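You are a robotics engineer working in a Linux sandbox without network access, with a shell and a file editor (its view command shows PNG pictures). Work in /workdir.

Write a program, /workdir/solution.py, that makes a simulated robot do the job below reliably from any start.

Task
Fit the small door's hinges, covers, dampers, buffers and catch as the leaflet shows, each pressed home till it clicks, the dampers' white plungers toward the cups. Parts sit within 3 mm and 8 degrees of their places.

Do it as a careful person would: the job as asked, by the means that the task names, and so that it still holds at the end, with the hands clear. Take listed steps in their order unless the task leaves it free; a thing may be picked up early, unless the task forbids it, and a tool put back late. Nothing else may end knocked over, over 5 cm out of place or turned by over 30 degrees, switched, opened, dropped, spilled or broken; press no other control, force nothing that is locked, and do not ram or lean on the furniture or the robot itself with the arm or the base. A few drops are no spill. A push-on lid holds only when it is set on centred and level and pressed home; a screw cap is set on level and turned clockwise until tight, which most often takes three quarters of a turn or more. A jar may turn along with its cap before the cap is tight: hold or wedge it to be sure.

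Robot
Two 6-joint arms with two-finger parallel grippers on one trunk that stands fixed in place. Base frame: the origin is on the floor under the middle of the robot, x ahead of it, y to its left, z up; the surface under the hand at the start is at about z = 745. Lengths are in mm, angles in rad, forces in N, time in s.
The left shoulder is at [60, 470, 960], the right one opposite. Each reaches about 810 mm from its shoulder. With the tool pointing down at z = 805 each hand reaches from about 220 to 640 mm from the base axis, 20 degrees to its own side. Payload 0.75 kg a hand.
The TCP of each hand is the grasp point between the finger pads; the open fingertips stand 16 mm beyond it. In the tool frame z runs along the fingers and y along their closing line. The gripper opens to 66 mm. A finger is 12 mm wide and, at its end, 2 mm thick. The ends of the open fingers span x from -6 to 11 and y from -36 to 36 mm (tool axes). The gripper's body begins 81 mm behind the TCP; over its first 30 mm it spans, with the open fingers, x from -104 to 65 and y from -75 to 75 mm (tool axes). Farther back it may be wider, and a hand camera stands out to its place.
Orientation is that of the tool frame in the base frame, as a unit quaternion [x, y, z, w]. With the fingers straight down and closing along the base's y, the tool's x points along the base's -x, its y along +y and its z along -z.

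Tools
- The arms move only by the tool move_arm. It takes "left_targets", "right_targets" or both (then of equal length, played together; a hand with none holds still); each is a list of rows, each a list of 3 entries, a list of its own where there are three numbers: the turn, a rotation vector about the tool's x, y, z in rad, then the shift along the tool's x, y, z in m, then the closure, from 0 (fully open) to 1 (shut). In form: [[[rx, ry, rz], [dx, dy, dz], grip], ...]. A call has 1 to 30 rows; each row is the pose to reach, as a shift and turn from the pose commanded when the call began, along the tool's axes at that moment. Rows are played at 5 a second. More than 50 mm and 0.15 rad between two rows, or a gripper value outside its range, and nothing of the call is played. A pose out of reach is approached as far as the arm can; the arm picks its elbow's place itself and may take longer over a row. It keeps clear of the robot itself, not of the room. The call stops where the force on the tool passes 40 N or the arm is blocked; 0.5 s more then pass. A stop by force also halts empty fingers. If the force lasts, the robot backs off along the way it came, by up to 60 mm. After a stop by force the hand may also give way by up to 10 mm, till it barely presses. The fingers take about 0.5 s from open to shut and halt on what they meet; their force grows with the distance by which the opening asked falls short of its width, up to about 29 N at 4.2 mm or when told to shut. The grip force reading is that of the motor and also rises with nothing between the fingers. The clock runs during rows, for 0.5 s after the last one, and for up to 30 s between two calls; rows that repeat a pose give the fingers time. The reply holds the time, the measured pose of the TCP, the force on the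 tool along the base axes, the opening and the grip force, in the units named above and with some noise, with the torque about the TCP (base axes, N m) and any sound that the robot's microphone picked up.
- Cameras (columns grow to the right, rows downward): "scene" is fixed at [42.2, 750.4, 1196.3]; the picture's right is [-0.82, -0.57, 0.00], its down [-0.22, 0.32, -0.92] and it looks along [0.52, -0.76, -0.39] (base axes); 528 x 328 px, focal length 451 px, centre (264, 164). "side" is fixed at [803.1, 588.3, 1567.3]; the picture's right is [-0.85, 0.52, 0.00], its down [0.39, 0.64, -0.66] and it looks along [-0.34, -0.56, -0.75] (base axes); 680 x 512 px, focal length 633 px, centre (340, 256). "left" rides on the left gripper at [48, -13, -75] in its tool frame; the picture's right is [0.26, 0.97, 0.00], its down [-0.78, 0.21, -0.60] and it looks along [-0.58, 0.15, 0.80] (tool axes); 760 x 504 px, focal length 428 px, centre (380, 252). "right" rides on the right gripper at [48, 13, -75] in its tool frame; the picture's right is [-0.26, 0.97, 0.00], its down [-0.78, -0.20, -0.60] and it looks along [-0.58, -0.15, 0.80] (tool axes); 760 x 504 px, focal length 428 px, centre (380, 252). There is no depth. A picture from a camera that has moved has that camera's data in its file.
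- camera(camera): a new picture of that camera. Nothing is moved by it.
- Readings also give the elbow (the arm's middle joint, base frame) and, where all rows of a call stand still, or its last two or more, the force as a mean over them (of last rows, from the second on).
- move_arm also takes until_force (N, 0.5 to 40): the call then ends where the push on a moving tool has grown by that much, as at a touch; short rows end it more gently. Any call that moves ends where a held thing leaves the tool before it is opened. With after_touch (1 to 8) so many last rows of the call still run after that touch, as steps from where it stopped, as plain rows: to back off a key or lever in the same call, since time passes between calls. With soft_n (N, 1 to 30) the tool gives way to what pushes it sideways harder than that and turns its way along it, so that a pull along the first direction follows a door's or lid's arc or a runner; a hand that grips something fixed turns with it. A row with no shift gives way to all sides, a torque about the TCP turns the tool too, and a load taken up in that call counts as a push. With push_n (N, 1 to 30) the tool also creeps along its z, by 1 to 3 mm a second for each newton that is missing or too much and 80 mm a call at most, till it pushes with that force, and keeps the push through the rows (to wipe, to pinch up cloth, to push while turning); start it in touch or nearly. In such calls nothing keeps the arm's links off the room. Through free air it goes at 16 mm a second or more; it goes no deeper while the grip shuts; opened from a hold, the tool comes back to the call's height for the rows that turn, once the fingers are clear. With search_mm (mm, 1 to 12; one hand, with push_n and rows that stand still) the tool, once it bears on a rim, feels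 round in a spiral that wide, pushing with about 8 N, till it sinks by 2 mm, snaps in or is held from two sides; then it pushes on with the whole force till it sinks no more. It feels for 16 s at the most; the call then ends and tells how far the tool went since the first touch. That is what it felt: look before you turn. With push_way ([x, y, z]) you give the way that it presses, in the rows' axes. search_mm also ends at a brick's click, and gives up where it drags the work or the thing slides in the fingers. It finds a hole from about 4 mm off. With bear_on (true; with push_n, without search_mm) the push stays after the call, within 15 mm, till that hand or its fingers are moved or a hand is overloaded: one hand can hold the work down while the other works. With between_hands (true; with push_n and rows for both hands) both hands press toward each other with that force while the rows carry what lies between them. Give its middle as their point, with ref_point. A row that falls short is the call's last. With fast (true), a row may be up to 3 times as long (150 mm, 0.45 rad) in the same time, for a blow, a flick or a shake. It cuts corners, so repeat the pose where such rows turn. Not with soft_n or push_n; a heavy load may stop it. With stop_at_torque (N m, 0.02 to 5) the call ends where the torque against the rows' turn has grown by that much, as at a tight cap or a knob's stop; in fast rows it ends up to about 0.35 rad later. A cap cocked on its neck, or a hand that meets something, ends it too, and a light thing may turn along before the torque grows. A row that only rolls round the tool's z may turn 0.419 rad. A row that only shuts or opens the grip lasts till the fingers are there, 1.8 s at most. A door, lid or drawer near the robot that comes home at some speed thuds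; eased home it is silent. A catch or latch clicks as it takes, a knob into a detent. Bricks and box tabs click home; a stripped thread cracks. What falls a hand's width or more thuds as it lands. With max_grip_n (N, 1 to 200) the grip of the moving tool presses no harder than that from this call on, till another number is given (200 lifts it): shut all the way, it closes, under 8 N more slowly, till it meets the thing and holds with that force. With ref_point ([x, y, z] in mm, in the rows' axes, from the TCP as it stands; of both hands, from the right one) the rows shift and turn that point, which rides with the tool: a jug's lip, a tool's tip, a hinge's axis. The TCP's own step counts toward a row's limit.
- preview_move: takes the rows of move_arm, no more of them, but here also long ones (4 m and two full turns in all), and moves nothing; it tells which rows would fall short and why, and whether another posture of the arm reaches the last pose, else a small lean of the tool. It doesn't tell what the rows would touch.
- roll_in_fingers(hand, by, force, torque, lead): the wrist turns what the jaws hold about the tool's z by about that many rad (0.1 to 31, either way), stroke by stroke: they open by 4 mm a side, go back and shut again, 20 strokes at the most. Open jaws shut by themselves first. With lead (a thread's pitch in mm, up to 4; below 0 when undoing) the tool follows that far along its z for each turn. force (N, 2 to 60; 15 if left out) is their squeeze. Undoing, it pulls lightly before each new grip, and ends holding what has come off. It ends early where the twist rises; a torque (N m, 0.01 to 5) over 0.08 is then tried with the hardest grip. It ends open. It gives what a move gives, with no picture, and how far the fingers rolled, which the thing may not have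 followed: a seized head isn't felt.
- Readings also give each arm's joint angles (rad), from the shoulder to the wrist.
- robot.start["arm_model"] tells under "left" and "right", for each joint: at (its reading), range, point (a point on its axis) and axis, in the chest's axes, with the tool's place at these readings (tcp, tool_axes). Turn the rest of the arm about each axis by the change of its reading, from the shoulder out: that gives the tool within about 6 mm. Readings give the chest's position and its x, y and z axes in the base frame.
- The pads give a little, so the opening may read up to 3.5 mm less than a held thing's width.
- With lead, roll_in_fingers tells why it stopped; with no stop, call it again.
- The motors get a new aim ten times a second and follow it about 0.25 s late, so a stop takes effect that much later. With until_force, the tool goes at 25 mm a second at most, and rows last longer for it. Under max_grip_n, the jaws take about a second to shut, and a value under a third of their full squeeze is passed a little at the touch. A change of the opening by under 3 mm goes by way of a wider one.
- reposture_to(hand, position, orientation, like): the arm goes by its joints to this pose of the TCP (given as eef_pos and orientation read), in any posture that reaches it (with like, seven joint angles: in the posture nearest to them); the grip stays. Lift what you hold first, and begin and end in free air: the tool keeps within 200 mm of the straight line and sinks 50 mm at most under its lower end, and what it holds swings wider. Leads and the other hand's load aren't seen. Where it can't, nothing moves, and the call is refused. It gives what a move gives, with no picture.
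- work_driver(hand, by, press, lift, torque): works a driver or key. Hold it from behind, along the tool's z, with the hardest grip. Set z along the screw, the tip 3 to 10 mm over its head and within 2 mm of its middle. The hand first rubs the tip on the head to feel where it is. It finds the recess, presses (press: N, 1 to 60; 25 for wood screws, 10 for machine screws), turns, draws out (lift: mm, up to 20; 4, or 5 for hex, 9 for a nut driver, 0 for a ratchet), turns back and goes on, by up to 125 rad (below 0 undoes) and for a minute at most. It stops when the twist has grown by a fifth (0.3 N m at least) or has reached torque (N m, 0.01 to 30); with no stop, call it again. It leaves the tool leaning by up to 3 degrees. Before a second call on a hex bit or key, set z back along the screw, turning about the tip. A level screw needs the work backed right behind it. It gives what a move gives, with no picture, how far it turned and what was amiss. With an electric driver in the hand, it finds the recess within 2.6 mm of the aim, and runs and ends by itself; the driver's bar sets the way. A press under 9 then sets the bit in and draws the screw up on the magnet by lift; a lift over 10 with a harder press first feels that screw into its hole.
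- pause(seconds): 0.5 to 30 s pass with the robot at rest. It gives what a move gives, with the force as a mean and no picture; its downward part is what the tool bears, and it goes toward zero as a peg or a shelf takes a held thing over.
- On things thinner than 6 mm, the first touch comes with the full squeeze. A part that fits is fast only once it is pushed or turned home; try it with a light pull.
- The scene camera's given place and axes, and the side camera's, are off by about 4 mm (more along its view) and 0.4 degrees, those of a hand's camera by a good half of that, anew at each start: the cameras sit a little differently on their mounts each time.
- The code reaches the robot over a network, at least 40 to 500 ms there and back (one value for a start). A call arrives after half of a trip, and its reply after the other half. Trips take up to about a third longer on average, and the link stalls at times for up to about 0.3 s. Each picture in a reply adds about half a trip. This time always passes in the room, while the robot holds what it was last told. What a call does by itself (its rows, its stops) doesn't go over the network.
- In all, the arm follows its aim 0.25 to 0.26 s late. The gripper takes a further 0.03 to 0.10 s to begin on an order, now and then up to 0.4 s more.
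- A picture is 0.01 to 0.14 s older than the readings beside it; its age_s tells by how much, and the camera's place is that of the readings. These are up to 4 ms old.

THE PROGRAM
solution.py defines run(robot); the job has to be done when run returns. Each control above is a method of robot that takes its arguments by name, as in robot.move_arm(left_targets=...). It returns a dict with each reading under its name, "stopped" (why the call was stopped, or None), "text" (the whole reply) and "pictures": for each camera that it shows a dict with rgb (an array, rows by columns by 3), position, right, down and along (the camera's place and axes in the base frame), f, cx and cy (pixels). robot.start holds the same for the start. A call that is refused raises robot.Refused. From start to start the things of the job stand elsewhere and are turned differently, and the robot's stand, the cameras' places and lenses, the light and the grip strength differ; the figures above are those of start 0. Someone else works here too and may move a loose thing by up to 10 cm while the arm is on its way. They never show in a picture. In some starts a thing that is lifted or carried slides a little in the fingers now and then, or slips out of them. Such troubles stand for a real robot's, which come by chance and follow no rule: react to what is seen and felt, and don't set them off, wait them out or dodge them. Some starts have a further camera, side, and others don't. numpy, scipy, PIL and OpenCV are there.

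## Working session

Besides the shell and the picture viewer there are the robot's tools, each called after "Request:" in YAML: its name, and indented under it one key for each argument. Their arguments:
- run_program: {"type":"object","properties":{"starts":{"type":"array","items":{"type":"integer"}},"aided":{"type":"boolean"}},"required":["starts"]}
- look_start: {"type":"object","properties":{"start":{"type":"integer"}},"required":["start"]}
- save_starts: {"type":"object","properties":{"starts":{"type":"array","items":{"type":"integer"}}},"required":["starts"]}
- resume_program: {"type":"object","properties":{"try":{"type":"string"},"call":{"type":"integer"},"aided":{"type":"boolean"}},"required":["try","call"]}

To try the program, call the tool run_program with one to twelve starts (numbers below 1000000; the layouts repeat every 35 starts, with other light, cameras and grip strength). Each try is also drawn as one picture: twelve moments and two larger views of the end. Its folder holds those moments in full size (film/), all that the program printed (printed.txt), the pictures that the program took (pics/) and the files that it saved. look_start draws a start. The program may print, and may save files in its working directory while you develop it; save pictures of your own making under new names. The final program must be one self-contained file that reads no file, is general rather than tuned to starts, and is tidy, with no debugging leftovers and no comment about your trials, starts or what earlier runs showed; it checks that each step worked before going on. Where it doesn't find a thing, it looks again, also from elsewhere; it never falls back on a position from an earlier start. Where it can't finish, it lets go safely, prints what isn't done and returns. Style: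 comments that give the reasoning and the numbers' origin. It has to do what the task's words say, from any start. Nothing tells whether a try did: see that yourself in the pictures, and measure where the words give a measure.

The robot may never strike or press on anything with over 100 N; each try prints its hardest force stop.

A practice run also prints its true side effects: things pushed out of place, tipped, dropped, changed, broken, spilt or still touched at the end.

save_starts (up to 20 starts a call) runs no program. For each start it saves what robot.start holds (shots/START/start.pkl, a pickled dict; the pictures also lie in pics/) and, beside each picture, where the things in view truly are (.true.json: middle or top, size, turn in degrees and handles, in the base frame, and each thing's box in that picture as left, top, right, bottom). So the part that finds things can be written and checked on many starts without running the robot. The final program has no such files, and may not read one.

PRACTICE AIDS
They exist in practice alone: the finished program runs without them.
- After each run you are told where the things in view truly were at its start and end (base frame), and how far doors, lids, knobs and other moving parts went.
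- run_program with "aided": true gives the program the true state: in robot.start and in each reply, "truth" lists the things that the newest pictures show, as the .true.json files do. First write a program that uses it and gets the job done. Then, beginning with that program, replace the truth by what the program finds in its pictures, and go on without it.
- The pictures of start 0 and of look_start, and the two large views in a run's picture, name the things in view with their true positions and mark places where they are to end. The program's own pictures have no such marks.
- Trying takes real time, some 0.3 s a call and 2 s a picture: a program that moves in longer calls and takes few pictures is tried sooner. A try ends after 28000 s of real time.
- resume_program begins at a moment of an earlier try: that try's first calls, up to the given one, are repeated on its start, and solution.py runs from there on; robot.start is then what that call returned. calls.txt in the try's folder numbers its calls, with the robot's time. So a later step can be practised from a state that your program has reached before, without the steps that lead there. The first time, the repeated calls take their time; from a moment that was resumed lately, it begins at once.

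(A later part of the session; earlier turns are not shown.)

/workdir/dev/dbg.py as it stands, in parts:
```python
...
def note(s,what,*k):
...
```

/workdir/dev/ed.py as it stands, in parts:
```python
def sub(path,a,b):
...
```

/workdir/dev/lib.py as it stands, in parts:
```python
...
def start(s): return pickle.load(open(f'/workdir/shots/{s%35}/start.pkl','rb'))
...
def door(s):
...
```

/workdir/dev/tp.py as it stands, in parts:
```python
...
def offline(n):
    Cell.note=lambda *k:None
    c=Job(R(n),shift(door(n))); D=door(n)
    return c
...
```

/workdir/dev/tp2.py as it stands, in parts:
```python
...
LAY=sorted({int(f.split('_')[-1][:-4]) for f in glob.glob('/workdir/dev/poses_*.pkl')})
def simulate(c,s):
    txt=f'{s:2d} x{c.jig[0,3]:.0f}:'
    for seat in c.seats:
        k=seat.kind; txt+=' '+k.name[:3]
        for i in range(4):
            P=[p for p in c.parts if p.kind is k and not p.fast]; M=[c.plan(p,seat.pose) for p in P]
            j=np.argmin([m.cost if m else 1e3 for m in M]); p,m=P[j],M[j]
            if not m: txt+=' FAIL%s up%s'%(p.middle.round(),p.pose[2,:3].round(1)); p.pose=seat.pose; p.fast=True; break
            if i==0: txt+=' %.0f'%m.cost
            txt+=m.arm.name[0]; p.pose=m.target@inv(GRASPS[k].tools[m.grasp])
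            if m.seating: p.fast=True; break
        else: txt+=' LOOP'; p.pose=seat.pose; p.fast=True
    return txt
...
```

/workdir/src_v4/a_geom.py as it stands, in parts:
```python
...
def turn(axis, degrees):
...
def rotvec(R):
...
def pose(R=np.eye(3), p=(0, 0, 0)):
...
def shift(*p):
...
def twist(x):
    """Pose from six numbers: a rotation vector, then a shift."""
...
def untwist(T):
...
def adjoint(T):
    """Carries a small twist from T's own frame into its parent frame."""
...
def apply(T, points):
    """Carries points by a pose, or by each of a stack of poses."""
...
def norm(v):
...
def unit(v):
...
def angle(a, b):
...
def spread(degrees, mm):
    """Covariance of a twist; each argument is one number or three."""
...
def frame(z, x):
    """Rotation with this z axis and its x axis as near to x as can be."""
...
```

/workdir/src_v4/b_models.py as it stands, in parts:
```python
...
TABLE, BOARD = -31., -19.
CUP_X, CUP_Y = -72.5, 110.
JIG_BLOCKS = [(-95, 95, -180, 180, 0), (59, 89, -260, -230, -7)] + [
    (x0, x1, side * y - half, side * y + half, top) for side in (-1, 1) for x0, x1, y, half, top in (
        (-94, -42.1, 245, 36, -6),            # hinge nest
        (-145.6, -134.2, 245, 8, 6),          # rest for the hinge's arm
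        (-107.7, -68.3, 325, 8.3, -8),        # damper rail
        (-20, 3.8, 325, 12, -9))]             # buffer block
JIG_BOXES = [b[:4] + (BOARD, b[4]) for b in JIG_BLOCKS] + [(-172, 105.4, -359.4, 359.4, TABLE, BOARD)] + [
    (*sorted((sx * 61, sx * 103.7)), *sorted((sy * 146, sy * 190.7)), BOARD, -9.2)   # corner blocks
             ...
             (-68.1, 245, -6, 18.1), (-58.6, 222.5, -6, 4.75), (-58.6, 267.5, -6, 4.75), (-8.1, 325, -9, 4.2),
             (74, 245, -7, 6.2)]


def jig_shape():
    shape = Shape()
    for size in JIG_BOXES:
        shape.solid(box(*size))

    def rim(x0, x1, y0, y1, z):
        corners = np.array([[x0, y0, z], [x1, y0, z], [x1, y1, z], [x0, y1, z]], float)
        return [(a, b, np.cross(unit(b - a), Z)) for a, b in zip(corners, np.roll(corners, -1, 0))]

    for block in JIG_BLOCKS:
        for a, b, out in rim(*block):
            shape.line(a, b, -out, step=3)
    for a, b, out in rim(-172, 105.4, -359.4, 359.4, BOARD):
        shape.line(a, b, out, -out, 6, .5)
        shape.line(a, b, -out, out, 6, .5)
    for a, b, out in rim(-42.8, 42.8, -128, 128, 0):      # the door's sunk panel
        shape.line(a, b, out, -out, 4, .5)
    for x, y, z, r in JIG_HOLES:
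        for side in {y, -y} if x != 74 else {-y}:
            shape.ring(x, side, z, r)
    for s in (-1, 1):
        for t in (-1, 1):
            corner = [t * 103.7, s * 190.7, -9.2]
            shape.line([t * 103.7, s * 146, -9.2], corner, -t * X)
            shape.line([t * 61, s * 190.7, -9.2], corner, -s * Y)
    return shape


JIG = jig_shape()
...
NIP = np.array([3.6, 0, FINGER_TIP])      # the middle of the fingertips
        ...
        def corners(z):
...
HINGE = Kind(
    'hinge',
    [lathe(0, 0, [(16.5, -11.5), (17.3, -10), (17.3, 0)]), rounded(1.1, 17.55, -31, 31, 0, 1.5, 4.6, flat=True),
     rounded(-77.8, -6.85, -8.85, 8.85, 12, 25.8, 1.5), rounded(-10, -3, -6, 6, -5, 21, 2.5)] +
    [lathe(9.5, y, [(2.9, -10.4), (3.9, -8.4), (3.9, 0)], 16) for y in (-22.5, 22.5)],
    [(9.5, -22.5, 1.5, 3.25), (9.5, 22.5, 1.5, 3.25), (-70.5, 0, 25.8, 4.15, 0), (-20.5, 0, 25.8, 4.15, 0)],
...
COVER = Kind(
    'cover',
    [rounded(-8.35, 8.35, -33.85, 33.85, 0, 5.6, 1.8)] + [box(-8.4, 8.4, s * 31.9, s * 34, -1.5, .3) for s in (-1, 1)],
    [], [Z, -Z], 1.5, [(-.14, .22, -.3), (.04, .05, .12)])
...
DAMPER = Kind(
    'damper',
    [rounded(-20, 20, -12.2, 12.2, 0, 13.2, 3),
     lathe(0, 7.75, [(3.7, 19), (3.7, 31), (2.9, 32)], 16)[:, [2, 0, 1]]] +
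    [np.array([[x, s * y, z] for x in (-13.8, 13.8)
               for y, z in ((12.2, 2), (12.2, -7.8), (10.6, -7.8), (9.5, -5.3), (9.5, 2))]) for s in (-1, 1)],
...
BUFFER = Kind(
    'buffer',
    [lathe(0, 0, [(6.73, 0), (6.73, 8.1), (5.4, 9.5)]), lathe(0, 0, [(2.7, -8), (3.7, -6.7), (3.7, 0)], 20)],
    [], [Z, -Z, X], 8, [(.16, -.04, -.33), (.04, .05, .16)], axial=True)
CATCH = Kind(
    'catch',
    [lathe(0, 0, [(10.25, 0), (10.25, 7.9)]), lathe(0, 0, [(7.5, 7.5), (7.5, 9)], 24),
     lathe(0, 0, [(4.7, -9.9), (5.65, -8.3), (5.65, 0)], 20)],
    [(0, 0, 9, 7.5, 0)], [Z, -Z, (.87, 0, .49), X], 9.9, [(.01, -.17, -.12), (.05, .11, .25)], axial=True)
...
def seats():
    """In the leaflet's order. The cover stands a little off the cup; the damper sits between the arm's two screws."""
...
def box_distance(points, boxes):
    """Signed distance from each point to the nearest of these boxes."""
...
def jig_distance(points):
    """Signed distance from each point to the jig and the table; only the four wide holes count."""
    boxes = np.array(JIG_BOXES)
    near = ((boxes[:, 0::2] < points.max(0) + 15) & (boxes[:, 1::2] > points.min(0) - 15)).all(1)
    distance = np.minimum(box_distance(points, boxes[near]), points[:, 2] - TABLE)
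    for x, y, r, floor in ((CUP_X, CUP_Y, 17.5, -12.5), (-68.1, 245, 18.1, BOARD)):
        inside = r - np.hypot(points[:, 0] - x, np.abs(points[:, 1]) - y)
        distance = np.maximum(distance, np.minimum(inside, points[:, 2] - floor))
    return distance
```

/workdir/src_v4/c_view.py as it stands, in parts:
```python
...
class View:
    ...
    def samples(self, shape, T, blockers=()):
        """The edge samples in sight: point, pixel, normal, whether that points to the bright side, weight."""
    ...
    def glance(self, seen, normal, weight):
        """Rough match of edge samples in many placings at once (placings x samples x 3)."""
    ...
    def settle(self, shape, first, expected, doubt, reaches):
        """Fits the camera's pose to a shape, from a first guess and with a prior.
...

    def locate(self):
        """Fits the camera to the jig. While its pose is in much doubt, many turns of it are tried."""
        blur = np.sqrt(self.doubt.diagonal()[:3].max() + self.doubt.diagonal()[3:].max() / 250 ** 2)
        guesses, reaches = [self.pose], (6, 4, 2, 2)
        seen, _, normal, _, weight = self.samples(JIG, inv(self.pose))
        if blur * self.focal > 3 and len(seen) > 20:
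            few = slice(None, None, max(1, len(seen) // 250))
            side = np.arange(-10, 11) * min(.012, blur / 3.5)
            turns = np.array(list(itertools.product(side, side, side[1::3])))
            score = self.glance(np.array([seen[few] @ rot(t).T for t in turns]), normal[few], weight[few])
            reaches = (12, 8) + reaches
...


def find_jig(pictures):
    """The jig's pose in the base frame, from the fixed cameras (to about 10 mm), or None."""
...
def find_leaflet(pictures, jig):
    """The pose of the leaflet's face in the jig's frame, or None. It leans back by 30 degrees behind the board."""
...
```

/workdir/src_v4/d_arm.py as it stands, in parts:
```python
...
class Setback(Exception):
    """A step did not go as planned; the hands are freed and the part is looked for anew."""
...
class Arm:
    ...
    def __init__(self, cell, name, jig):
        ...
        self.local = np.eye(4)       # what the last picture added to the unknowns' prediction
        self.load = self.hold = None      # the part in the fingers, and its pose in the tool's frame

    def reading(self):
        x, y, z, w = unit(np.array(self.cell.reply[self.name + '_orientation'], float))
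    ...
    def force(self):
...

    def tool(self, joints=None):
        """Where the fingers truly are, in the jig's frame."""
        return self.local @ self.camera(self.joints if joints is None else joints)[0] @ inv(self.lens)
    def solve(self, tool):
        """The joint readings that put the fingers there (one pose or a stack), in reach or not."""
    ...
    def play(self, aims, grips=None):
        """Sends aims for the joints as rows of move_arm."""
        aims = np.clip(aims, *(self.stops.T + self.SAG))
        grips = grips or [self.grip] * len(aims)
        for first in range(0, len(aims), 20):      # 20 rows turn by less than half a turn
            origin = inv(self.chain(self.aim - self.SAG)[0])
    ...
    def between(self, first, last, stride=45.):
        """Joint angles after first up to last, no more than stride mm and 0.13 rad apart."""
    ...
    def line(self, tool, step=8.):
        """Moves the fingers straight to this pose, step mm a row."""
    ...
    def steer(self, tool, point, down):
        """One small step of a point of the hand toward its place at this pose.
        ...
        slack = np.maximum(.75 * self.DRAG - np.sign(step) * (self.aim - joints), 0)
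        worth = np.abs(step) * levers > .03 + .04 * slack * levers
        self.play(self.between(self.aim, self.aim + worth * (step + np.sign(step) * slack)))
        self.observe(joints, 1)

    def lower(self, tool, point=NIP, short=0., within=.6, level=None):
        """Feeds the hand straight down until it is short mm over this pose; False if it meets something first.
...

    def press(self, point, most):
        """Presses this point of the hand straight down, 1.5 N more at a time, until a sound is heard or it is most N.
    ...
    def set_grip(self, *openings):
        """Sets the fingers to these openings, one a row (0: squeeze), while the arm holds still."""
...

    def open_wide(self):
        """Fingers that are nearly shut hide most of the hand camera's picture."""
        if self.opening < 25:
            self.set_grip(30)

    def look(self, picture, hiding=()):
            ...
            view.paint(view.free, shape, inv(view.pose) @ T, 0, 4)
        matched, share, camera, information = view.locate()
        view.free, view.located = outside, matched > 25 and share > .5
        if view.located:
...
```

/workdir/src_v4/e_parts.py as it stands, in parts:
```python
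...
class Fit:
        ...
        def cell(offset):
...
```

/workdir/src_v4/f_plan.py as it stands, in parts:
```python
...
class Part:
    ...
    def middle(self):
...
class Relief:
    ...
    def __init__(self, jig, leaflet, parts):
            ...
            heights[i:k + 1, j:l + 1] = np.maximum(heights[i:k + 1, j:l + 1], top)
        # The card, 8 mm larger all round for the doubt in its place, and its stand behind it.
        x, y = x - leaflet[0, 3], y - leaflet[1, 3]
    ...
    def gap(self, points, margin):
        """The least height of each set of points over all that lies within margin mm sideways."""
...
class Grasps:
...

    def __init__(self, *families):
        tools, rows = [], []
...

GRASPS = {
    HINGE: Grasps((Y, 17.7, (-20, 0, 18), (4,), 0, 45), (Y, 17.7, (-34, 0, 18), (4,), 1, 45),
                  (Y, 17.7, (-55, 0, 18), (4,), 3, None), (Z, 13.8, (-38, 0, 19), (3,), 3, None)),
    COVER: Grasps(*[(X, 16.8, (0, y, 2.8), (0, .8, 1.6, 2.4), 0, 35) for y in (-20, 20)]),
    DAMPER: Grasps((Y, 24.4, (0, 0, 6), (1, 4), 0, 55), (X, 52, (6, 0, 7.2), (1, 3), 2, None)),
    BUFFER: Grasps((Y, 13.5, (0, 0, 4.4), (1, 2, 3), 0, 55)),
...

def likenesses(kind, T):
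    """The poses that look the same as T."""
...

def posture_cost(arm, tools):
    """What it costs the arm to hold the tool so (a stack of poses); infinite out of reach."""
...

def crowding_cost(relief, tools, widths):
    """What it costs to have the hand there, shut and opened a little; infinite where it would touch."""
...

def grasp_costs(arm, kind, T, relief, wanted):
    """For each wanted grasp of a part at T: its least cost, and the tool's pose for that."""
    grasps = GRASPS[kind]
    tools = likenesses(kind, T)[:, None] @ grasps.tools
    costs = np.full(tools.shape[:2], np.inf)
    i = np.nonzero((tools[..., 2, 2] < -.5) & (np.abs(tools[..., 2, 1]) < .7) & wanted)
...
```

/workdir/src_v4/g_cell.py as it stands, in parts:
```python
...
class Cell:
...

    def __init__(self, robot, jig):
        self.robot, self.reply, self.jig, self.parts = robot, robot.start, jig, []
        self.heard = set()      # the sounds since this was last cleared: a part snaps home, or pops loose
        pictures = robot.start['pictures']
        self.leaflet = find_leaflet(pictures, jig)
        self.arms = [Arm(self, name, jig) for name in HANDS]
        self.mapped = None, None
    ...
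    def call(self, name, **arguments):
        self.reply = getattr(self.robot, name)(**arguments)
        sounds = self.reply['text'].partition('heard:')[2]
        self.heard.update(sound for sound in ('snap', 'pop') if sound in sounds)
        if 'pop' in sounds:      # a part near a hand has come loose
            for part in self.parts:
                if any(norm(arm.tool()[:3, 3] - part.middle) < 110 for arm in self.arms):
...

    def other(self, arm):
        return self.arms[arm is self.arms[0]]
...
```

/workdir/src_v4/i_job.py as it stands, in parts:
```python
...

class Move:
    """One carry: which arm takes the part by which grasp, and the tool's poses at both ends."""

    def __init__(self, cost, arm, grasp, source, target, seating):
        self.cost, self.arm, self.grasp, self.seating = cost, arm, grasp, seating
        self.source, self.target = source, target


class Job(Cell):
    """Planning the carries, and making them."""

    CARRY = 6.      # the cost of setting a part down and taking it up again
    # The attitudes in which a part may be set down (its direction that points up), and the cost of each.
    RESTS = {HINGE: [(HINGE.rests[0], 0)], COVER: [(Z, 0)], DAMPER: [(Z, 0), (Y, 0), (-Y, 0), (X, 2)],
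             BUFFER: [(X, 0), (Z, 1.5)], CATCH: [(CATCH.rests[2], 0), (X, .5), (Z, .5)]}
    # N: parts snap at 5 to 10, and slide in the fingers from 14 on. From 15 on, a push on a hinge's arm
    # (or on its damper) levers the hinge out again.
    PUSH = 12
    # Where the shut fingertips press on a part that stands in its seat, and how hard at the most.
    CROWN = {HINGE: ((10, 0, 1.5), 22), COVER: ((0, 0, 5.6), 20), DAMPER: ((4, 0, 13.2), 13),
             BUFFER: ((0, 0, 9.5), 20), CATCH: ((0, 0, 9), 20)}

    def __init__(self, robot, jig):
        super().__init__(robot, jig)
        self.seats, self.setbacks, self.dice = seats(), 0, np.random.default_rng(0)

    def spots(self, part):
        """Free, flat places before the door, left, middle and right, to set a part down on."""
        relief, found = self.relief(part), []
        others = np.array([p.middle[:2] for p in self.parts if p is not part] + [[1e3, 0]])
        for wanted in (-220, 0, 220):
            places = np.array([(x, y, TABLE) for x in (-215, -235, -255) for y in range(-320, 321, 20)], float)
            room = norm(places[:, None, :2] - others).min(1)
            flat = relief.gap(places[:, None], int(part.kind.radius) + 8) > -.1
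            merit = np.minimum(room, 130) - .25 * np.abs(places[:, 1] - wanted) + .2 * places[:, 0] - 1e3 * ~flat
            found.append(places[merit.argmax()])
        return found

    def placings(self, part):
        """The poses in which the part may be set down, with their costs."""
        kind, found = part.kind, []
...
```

```bash
cd /workdir/dev; cat > e1.py <<'E'
from ed import *
# ---- arm
sub('d_arm.py',"""        self.load = self.hold = None      # the part in the fingers, and its pose in the tool's frame
""","""        self.load = self.hold = None      # the part in the fingers, and its pose in the tool's frame
        self.tried = []                   # the poses at which it has taken, seated or poked a part
""")
sub('d_arm.py',"""    def tool(self, joints=None):
""","""    def rebase(self, T):
        \"\"\"The jig has slid: T carries poses from its old frame into its new one.\"\"\"
        stand = twist(self.errors[12:])
        self.to_jig, self.local = inv(stand) @ T @ stand @ self.to_jig, np.eye(4)
        self.sightings = [(joints, T @ camera, information) for joints, camera, information in self.sightings]

    def tool(self, joints=None):
""")
sub('d_arm.py',"""        aims = np.clip(aims, *(self.stops.T + self.SAG))
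        grips = grips""","""        aims = np.clip(aims, *(self.stops.T + self.SAG))
        aims = [step for last, aim in zip([self.aim, *aims], aims) for step in self.between(last, aim, 48.)]
        grips = grips""")
sub('d_arm.py',"""        worth = np.abs(step) * levers > .03 + .04 * slack * levers
        self.play(self.between(self.aim, self.aim + worth * (step + np.sign(step) * slack)))
""","""        worth = np.abs(step) * levers > .03 + .04 * slack * levers
        step /= max(np.abs(step).max() / .1, 1)      # near a straight wrist the step would grow beyond bounds
        self.play([self.aim + worth * (step + np.sign(step) * slack)])
""")
between('d_arm.py',"    def lower(self","    def press(self",'''    def lower(self, tool, point=NIP, short=0., within=.6, level=None, slant=0 * Z):
        """Feeds the hand down until it is short mm over this pose; False if it meets something first.

        The steps shrink on the way, and wait for the point (tool frame) to be within so many mm of its line.
        With a level, a hand that is too low by that many mm is raised again; without, 3 mm too low will do.
        The line is upright, or its last 20 mm go sideways by slant for each mm of height.
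        """
        stalled, waited, moving = 0, 0, True
        tool = shift(0, 0, short) @ tool
        for _ in range(40):
            before = apply(self.tool(), point)
            error = before - apply(tool, point)
            left = error[2]
            astray = norm((error - slant * np.clip(left, 0, 20))[:2]) - within - .04 * waited
            self.cell.note('lower', self, left, error, rotvec(tool[:3, :3] @ self.tool()[:3, :3].T))
            if self.cell.heard or (-(level or 3) - .04 * waited < left < .5 and astray < 0) or (left < -3 and not level):
                return True
            if stalled > 6 or self.force[2] > self.TOUCH + 2 * moving:
                break
            down = np.clip(left / 2.5, 1, 6) * (left > .5 and astray < .4 * (left - 1.5) * (left > 1.5))
            waited += not down
            self.steer(shift(slant * np.clip(left - down, 0, 20)) @ tool, point,
                       None if level and left < -level / 2 else down)
            moving = before[2] - apply(self.tool(), point)[2] > .25
            stalled = 0 if moving else stalled + bool(down)
        return False

''')
sub('d_arm.py',"""        if self.opening < 25:
            self.set_grip(30)""","""        if self.opening < least - 5:
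            self.set_grip(least)""")
sub('d_arm.py',"def open_wide(self):","def open_wide(self, least=30):")
sub('d_arm.py',"""        matched, share, camera, information = view.locate()
        view.free, view.located""","""        matched, share, camera, information = view.locate(view.doubt)
        if share < .72 and len(self.sightings) > 5:
            # The jig lies loose, and some 7 N slide it. Does the picture fit much better if it has slid?
            slide = adjoint(inv(view.pose))
            slid = view.locate(view.doubt + slide @ spread([0, 0, 1.2], [7, 7, 0]) @ slide.T)
            self.cell.note('slid?', matched, share, slid[:2], view.pose @ inv(slid[2]))
            if slid[0] > 1.2 * matched + 15 and slid[1] > .7:
                self.cell.jig_slid(twist(untwist(view.pose @ inv(slid[2])) * [0, 0, 1, 1, 1, 0]))
                view.pose = self.camera(self.joints)[0]
                matched, share, camera, information = view.locate(view.doubt)
        view.free, view.located""")
between('c_view.py',"    def locate(self)","def find_jig",'''    def locate(self, doubt):
        """Fits the camera to the jig. While its pose is in much doubt, many turns of it are tried."""
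        blur = np.sqrt(doubt.diagonal()[:3].max() + doubt.diagonal()[3:].max() / 250 ** 2)
        guesses, reaches = [self.pose], (6, 4, 2, 2)
        seen, _, normal, _, weight = self.samples(JIG, inv(self.pose))
        if blur * self.focal > 3 and len(seen) > 20:
            few = slice(None, None, max(1, len(seen) // 250))
            side = np.arange(-10, 11) * min(.012, blur / 3.5)
            turns = np.array(list(itertools.product(side, side, side[1::3])))
            score = self.glance(np.array([seen[few] @ rot(t).T for t in turns]), normal[few], weight[few])
            reaches = (12, 8) + reaches
            for _ in range(6 if blur > .015 else 2):
                best = turns[score.argmax()]
                score[np.abs((turns - best) * [1, 1, .4]).max(1) < .025] = -np.inf
                guesses.append(self.pose @ pose(rot(-best)))
        return max((self.settle(JIG, g, self.pose, doubt, reaches) for g in guesses), key=lambda fit: fit[0])


''')
# ---- cell
sub('g_cell.py',"""        self.reply = getattr(self.robot, name)(**arguments)
""","""        try:
            self.reply = getattr(self.robot, name)(**arguments)
        except self.robot.Refused as refusal:
            raise Setback(f'refused: {refusal}') from refusal
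""")
sub('g_cell.py',"""    def other(self, arm):""","""    def jig_slid(self, T):
        \"\"\"The jig now stands at T in its former frame. What lies on its board has come along.\"\"\"
        self.note('JIG SLID', T)
        self.jig, self.leaflet, self.mapped = self.jig @ T, inv(T) @ self.leaflet, (None, None)
        for part in self.parts:
            if box_distance(part.middle[None] * [1, 1, 0] + BOARD * Z, np.array([BOARD_BOX]))[0] > 0:
                part.pose = inv(T) @ part.pose
        for arm in self.arms:
            arm.rebase(inv(T))

    def other(self, arm):""")
sub('b_models.py',"""JIG_BOXES = [b[:4] + (BOARD, b[4]) for b in JIG_BLOCKS] + [(-172, 105.4, -359.4, 359.4, TABLE, BOARD)] + [""",
"""BOARD_BOX = (-172, 105.4, -359.4, 359.4, TABLE, BOARD)
JIG_BOXES = [b[:4] + (BOARD, b[4]) for b in JIG_BLOCKS] + [BOARD_BOX] + [""")
sub('b_models.py',"rim(-172, 105.4, -359.4, 359.4, BOARD)","rim(*BOARD_BOX[:4], BOARD)")
sub('b_models.py',"""             (74, 245, -7, 6.2)]
""","""             (74, 245, -7, 6.2)]
WIDE_HOLES = [(CUP_X, CUP_Y, 17.5, -12.5), (-68.1, 245, 18.1, BOARD)]      # x, y, radius, floor: a part may lie in these
""")
sub('b_models.py',"in ((CUP_X, CUP_Y, 17.5, -12.5), (-68.1, 245, 18.1, BOARD)):","in WIDE_HOLES:")
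# ---- planning
sub('f_plan.py',"""        # The card, 8 mm""","""        for hx, hy, r, floor in WIDE_HOLES:
            heights[np.hypot(x - hx, np.abs(y) - hy) < r - .5] = floor
        # The card, 8 mm""")
between('f_plan.py',"    def __init__(self, *families):","GRASPS = {",'''    ASKEW = np.arange(-4, 5)      # in steps of 5 degrees

    def __init__(self, *families):
        tools, rows, neighbours = [], [], []
        for across, width, point, depths, cost, most in families:
            order = np.arange(72 * 2 * len(depths))
            neighbours.append(len(tools) + np.array([np.roll(order, k * 2 * len(depths)) for k in self.ASKEW]))
            for pitch, flip, depth in itertools.product(np.arange(-180, 180, 5), (1, -1), depths):
                way = turn(across, pitch) @ (X if across[2] else -Z)
                R = frame(way, np.cross(flip * across, way))
                tools.append(pose(R, point + depth * way - R @ NIP))
                rows.append((width, cost + .3 * (max(depths) - depth), most is not None and abs(pitch) <= most))
        self.tools = np.array(tools)
        self.widths, self.costs, self.seating = np.array(rows).T
        self.neighbours = np.hstack(neighbours)      # the same grasps, swung by ASKEW about the closing line


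''')
between('f_plan.py',"def likenesses","def likenesses",'''# A loose part is light, so shutting fingers turn it till it lies flat on their pads: the hand
# may come skewed to it, about the tool's x or z. These are such skews, with their costs.
SKEWS = [(shift(NIP - 2 * Z) @ pose(turn(X, x) @ turn(Z, z)) @ shift(2 * Z - NIP), 3 + np.hypot(x, z) / 5)
         for x, z in ((15, 0), (-15, 0), (30, 0), (-30, 0), (0, 22), (0, -22), (18, 18), (18, -18), (-18, 18), (-18, -18))]


''')
between('f_plan.py',"def posture_cost","def crowding_cost",'''def posture_cost(arm, tools, least=.02):
    """What it costs the arm to hold the tool so (a stack of poses); infinite within least rad of its limits.

    A pose that was tried before would not be wanted again, had it worked: it costs more.
    """
    room = arm.room(arm.solve(tools))
    lean = np.degrees(np.arccos(np.clip(-tools[..., 2, 2], -1, 1)))
    cost = (lean / 40) ** 2 + 1.5 * np.exp(-np.abs(room) / .12)
    for tried in arm.tried:
        cost += 2 * np.exp(-np.square((tools - tried)[..., :3, :] / [.6, .6, .6, 25]).sum((-1, -2)))
    return np.where((room > least) & (lean < 62 - 200 * least), cost, np.inf)


''')
sub('f_plan.py',"def grasp_costs(arm, kind, T, relief, wanted):","def grasp_costs(arm, kind, T, relief, wanted, skew):")
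sub('f_plan.py',"tools = likenesses(kind, T)[:, None] @ grasps.tools\n","tools = likenesses(kind, T)[:, None] @ (grasps.tools @ skew)\n")
between('i_job.py',"class Move:","    def locate(self",'''class Move:
    """One carry: the arm, its grasp and the skew with which it takes the part, and the tool's poses at both ends.

    Without a target the part is just put somewhere else, in the hope that it lies better there.
    """

    def __init__(self, cost, arm, grasp, skew, source, target, seating):
        self.cost, self.arm, self.grasp, self.skew = cost, arm, grasp, skew
        self.source, self.target, self.seating = source, target, seating


class Job(Cell):
    """Planning the carries, and making them."""

    CARRY = 6.      # the cost of setting a part down and taking it up again
    # The attitudes in which a part may be set down: its direction that points up, the cost,
    # and whether it settles so even if it is let go of 20 degrees askew.
    RESTS = {HINGE: [(HINGE.rests[0], 0, True)], COVER: [(Z, 0, True)],
             DAMPER: [(Z, 0, True), (Y, 0, True), (-Y, 0, True), (X, 3, False)],
             BUFFER: [(X, 0, True), (Z, 1.5, False)],
             CATCH: [(CATCH.rests[2], 0, True), (X, .5, True), (Z, .5, False)]}
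    # N: parts snap at 5 to 10, and slide in the fingers from 14 on. From 15 on, a push on a hinge's arm
    # (or on its damper) levers the hinge out again.
    PUSH = 12
    # Where the shut fingertips press on a part that stands in its seat, and how hard at the most.
    CROWN = {HINGE: ((10, 0, 1.5), 22), COVER: ((0, 0, 5.6), 20), DAMPER: ((4, 0, 13.2), 13),
             BUFFER: ((0, 0, 9.5), 20), CATCH: ((0, 0, 9), 20)}

    def __init__(self, robot, pictures, jig, leaflet):
        super().__init__(robot, pictures, jig, leaflet)
        self.seats, self.pulled = seats(), False

    def spots(self, part):
        """Free, flat places to set a part down on: three before the door, and one beyond each end of the board."""
        relief, found = self.relief(part), []
        others = np.array([p.middle[:2] for p in self.parts if p is not part] + [[1e3, 0]])
        places = np.array([(x, y, TABLE) for x in range(-255, 1, 20) for y in range(-480, 481, 20)], float)
        merit = np.minimum(norm(places[:, None, :2] - others).min(1), 130)
        merit -= 1e3 * (relief.gap(places[:, None], int(part.kind.radius) + 12) < -.1)
        for wanted in ((-215, -220), (-215, 0), (-215, 220), (-80, -430), (-80, 430)):
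            found.append(places[(merit - .3 * norm(places[:, :2] - wanted)).argmax()])
        return found

    def placings(self, part):
        """The poses in which the part may be set down, with their costs and whether they may be askew."""
        kind, found = part.kind, []
        for spot, (up, cost, askew) in itertools.product(self.spots(part), self.RESTS[kind]):
            for yaw in range(0, 1 if kind.axial and up[2] == 1 else 360, 30):
                R = turn(Z, yaw) @ frame(up, [1, .01, .02]).T
                found.append((pose(R, spot - [*(R @ kind.middle)[:2], (kind.corners @ R[2]).min()]), cost, askew))
        return found

    def plan(self, part, seat, aside=False):
        """The first carry of the cheapest way into the seat, with up to three stops on the table; or None.

        With aside, that first carry is to end on the table.
        """
        kind, grasps, relief = part.kind, GRASPS[part.kind], self.relief(part)

        def options(T, wanted=True, skew=np.eye(4)):
            """Costs and tool poses of all grasps at T, for one arm after the other."""
            found = [grasp_costs(arm, kind, T, relief, wanted, skew) for arm in self.arms]
            return np.array([f[0] for f in found]), np.array([f[1] for f in found])

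        def best(ends):
            """An end gives, for each arm and grasp, the cost from the carry's end on and the tool's pose there."""
            starts, later = np.array([take[0] for take in takes]), np.array([end[0] for end in ends])
            costs = starts.min(0) + grasps.costs + later.min(0)
            side, grasp = i = np.unravel_index(costs.argmin(), costs.shape)
            (_, sources, skew), (_, targets, seating) = takes[starts.argmin(0)[i]], ends[later.argmin(0)[i]]
            return Move(costs[i], self.arms[side], grasp, skew, sources[i], targets and targets(side, grasp), seating)

        def stop(costs, tools, askew):
            """The costs of setting the part down at a placing, square or askew, and the tool's pose for that."""
            extra = np.where(askew or grasps.ASKEW == 0, .6 * np.abs(grasps.ASKEW), np.inf)
            costs = costs[:, grasps.neighbours] + extra[:, None]
            return costs.min(1), lambda side, grasp: tools[side, grasps.neighbours[costs[side, :, grasp].argmin(), grasp]]

        takes = [(*options(part.pose), np.eye(4))]
        seating, targets = options(shift(0, 0, 1) @ seat, grasps.seating > 0)
        ends = [(seating + (np.inf if aside else 0), lambda *i: shift(0, 0, -1) @ targets[i], True)]
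        if best(ends).cost > self.CARRY + 2:
            placings = self.placings(part)
            tables = [options(T) for T, _, _ in placings]
            stops = [stop(*table, askew) for table, (_, _, askew) in zip(tables, placings)]
            price = self.CARRY + np.array([cost for _, cost, _ in placings])[:, None, None]
            taking, leaving = (np.array([costs for costs, _ in each]) for each in (tables, stops))
            onward = seating
            for _ in range(3):
                rest = price + (taking + grasps.costs + onward).min((1, 2), keepdims=True)      # from each placing on
                onward = np.minimum(seating, (leaving + rest).min(0))
            ends += [(costs + later, tools, False) for (costs, tools), later in zip(stops, rest)]
            if best(ends).cost > 2 * self.CARRY:
                for skew, cost in SKEWS:
                    costs, tools = options(part.pose, skew=skew)
                    takes.append((costs + cost, tools, skew))
            if np.isfinite(seating).any():
                ends.append((np.full(seating.shape, 60.), None, False))
        move = best(ends)
        return move if np.isfinite(move.cost) else None

''')
sub('g_cell.py',"""    def __init__(self, robot, jig):
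        self.robot, self.reply, self.jig, self.parts = robot, robot.start, jig, []
        self.heard = set()      # the sounds since this was last cleared: a part snaps home, or pops loose
        pictures = robot.start['pictures']
        self.leaflet = find_leaflet(pictures, jig)
""","""    def __init__(self, robot, pictures, jig, leaflet):
        self.robot, self.reply, self.jig, self.leaflet, self.parts = robot, robot.start, jig, leaflet, []
        self.heard = set()      # the sounds since this was last cleared: a part snaps home, or pops loose
        self.surveys = 0
""")
E
python3 e1.py; python3 - <<'E'
import re
s=open('/workdir/dev/tp.py').read()
s=s.replace("c=Job(R(n),shift(door(n))); D=door(n)","r=R(n); j=shift(door(n)); c=Job(r,r.start['pictures'],j,find_leaflet(r.start['pictures'],j))")
open('/workdir/dev/tp.py','w').write(s)
s=open('/workdir/dev/tp2.py').read()
s=s.replace("for i in range(4):","for i in range(5):").replace("if not m: txt+=' FAIL%s up%s'%(","if not m or m.target is None: txt+=(' TUMBLE' if m else ' FAIL')+'%s up%s'%(").replace("txt+=m.arm.name[0]; p.pose=m.target@inv(GRASPS[k].tools[m.grasp])","txt+=m.arm.name[0]+'~'*(not np.allclose(m.skew,np.eye(4))); p.pose=m.target@inv(GRASPS[k].tools[m.grasp])\n            if not m.seating: p.pose=settle(c,k,p.pose)")
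s=s.replace("def simulate","""def settle(c,k,T):
    up=max((u for u,_,_ in c.RESTS[k]),key=lambda u:u@T[2,:3]); w=T[:3,:3]@up
    R=turn(unit(np.cross(w,Z)),angle(w,Z))@T[:3,:3]; m=apply(T,k.middle); m[2]=TABLE
    return pose(R,m-[*(R@k.middle)[:2],(k.corners@R[2]).min()])
def simulate""")
open('/workdir/dev/tp2.py','w').write(s)
E
export OMP_NUM_THREADS=1; (python3 tp2.py 0 > /tmp/tp0.txt 2>&1) & (python3 tp2.py 1 > /tmp/tp1.txt 2>&1); wait; cat /tmp/tp0.txt /tmp/tp1.txt | sort -n
```

```text
 0 x603: hin 2l hin 2r cov 2l cov 1r dam 0l dam 20r~r buf 4l buf 2r cat 4r 12
 1 x553: hin 0l hin 0r cov 1l cov 1r dam 7ll dam 0r buf 1l buf 1r cat 3r 12
 2 x553: hin 1l hin 10r~ cov 1l cov 1r dam 0l dam 0r buf 10rl buf 16lr cat 3r 16
 3 x553: hin 1l hin 0r cov 2l cov 1r dam 0l dam 0r buf 9rl buf 20lr cat 4r 22
 4 x553: hin 4r hin 0r cov 3l cov 1r dam 0l dam 1r buf 2l buf FAIL[-138. -110.  -10.] up[-0.  0.  1.] cat 16rr 22
 5 x553: hin 8ll hin 10r~ cov 1r cov 8lr dam 4r dam TUMBLE[ -4. 389. -23.] up[ 0.  -0.1 -1. ] buf 4l buf 10rr cat 2r 14
 6 x553: hin 1l hin 11rr cov 1l cov 1r dam 1r dam 19llr buf 2l buf 1r cat 2r 10
 7 x553: hin 7ll hin 1r cov 1l cov 1r dam 0l dam 0r buf 2l buf 1r cat 4r 9
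 8 x603: hin 7ll hin 1r cov 1l cov 1r dam 1l dam 1r buf 3l buf 2r cat FAIL[ -18. -353.  -10.] up[-0. -0.  1.] 20
 9 x553: hin 7ll hin 0r cov 2l cov 1r dam 0l dam 0r buf 2l buf 1r cat 15rr 17
11 x553: hin 0l hin 0r cov 1l cov 1r dam 1l dam 2r buf 2l buf 1r cat 3r 4
12 x553: hin 1l hin 0r cov 1l cov 1r dam 8rl dam 23llr buf 1l buf 1r cat 4r 12
17 x553: hin 0l hin 8rr cov 1l cov 1r dam 0l dam 21rrr buf 2l buf 1r cat 9rr 17
19 x553: hin 1l hin 9rr cov 1l cov 1r dam 0l dam 1r buf 1l buf 2r cat 10l 11
20 x603: hin 1l hin TUMBLE[ 128. -324.  -17.] up[0.3 0.5 0.8] cov 4l cov 3r dam 9rl dam 12lr buf 1l buf 5r cat 10rl 21
23 x553: hin 1l hin 1r cov 2l cov 1r dam 0l dam 1r buf 2l buf 1r cat 4r 8
25 x553: hin 0l hin 0r cov 3l cov 1r dam 0l dam 0r buf 2l buf 5r cat 4r 9
28 x553: hin 8ll hin 1r cov 2l cov 1r dam 2l dam 0r buf 1l buf 2r cat 13rl 13
29 x553: hin 1l hin 0r cov 1l cov 1r dam 0l dam 0r buf 2l buf 1r cat 2r 6
34 x553: hin 0l hin 8rr cov 1l cov 1r dam 0l dam 0r buf 2l buf 1r cat 4r 9
```

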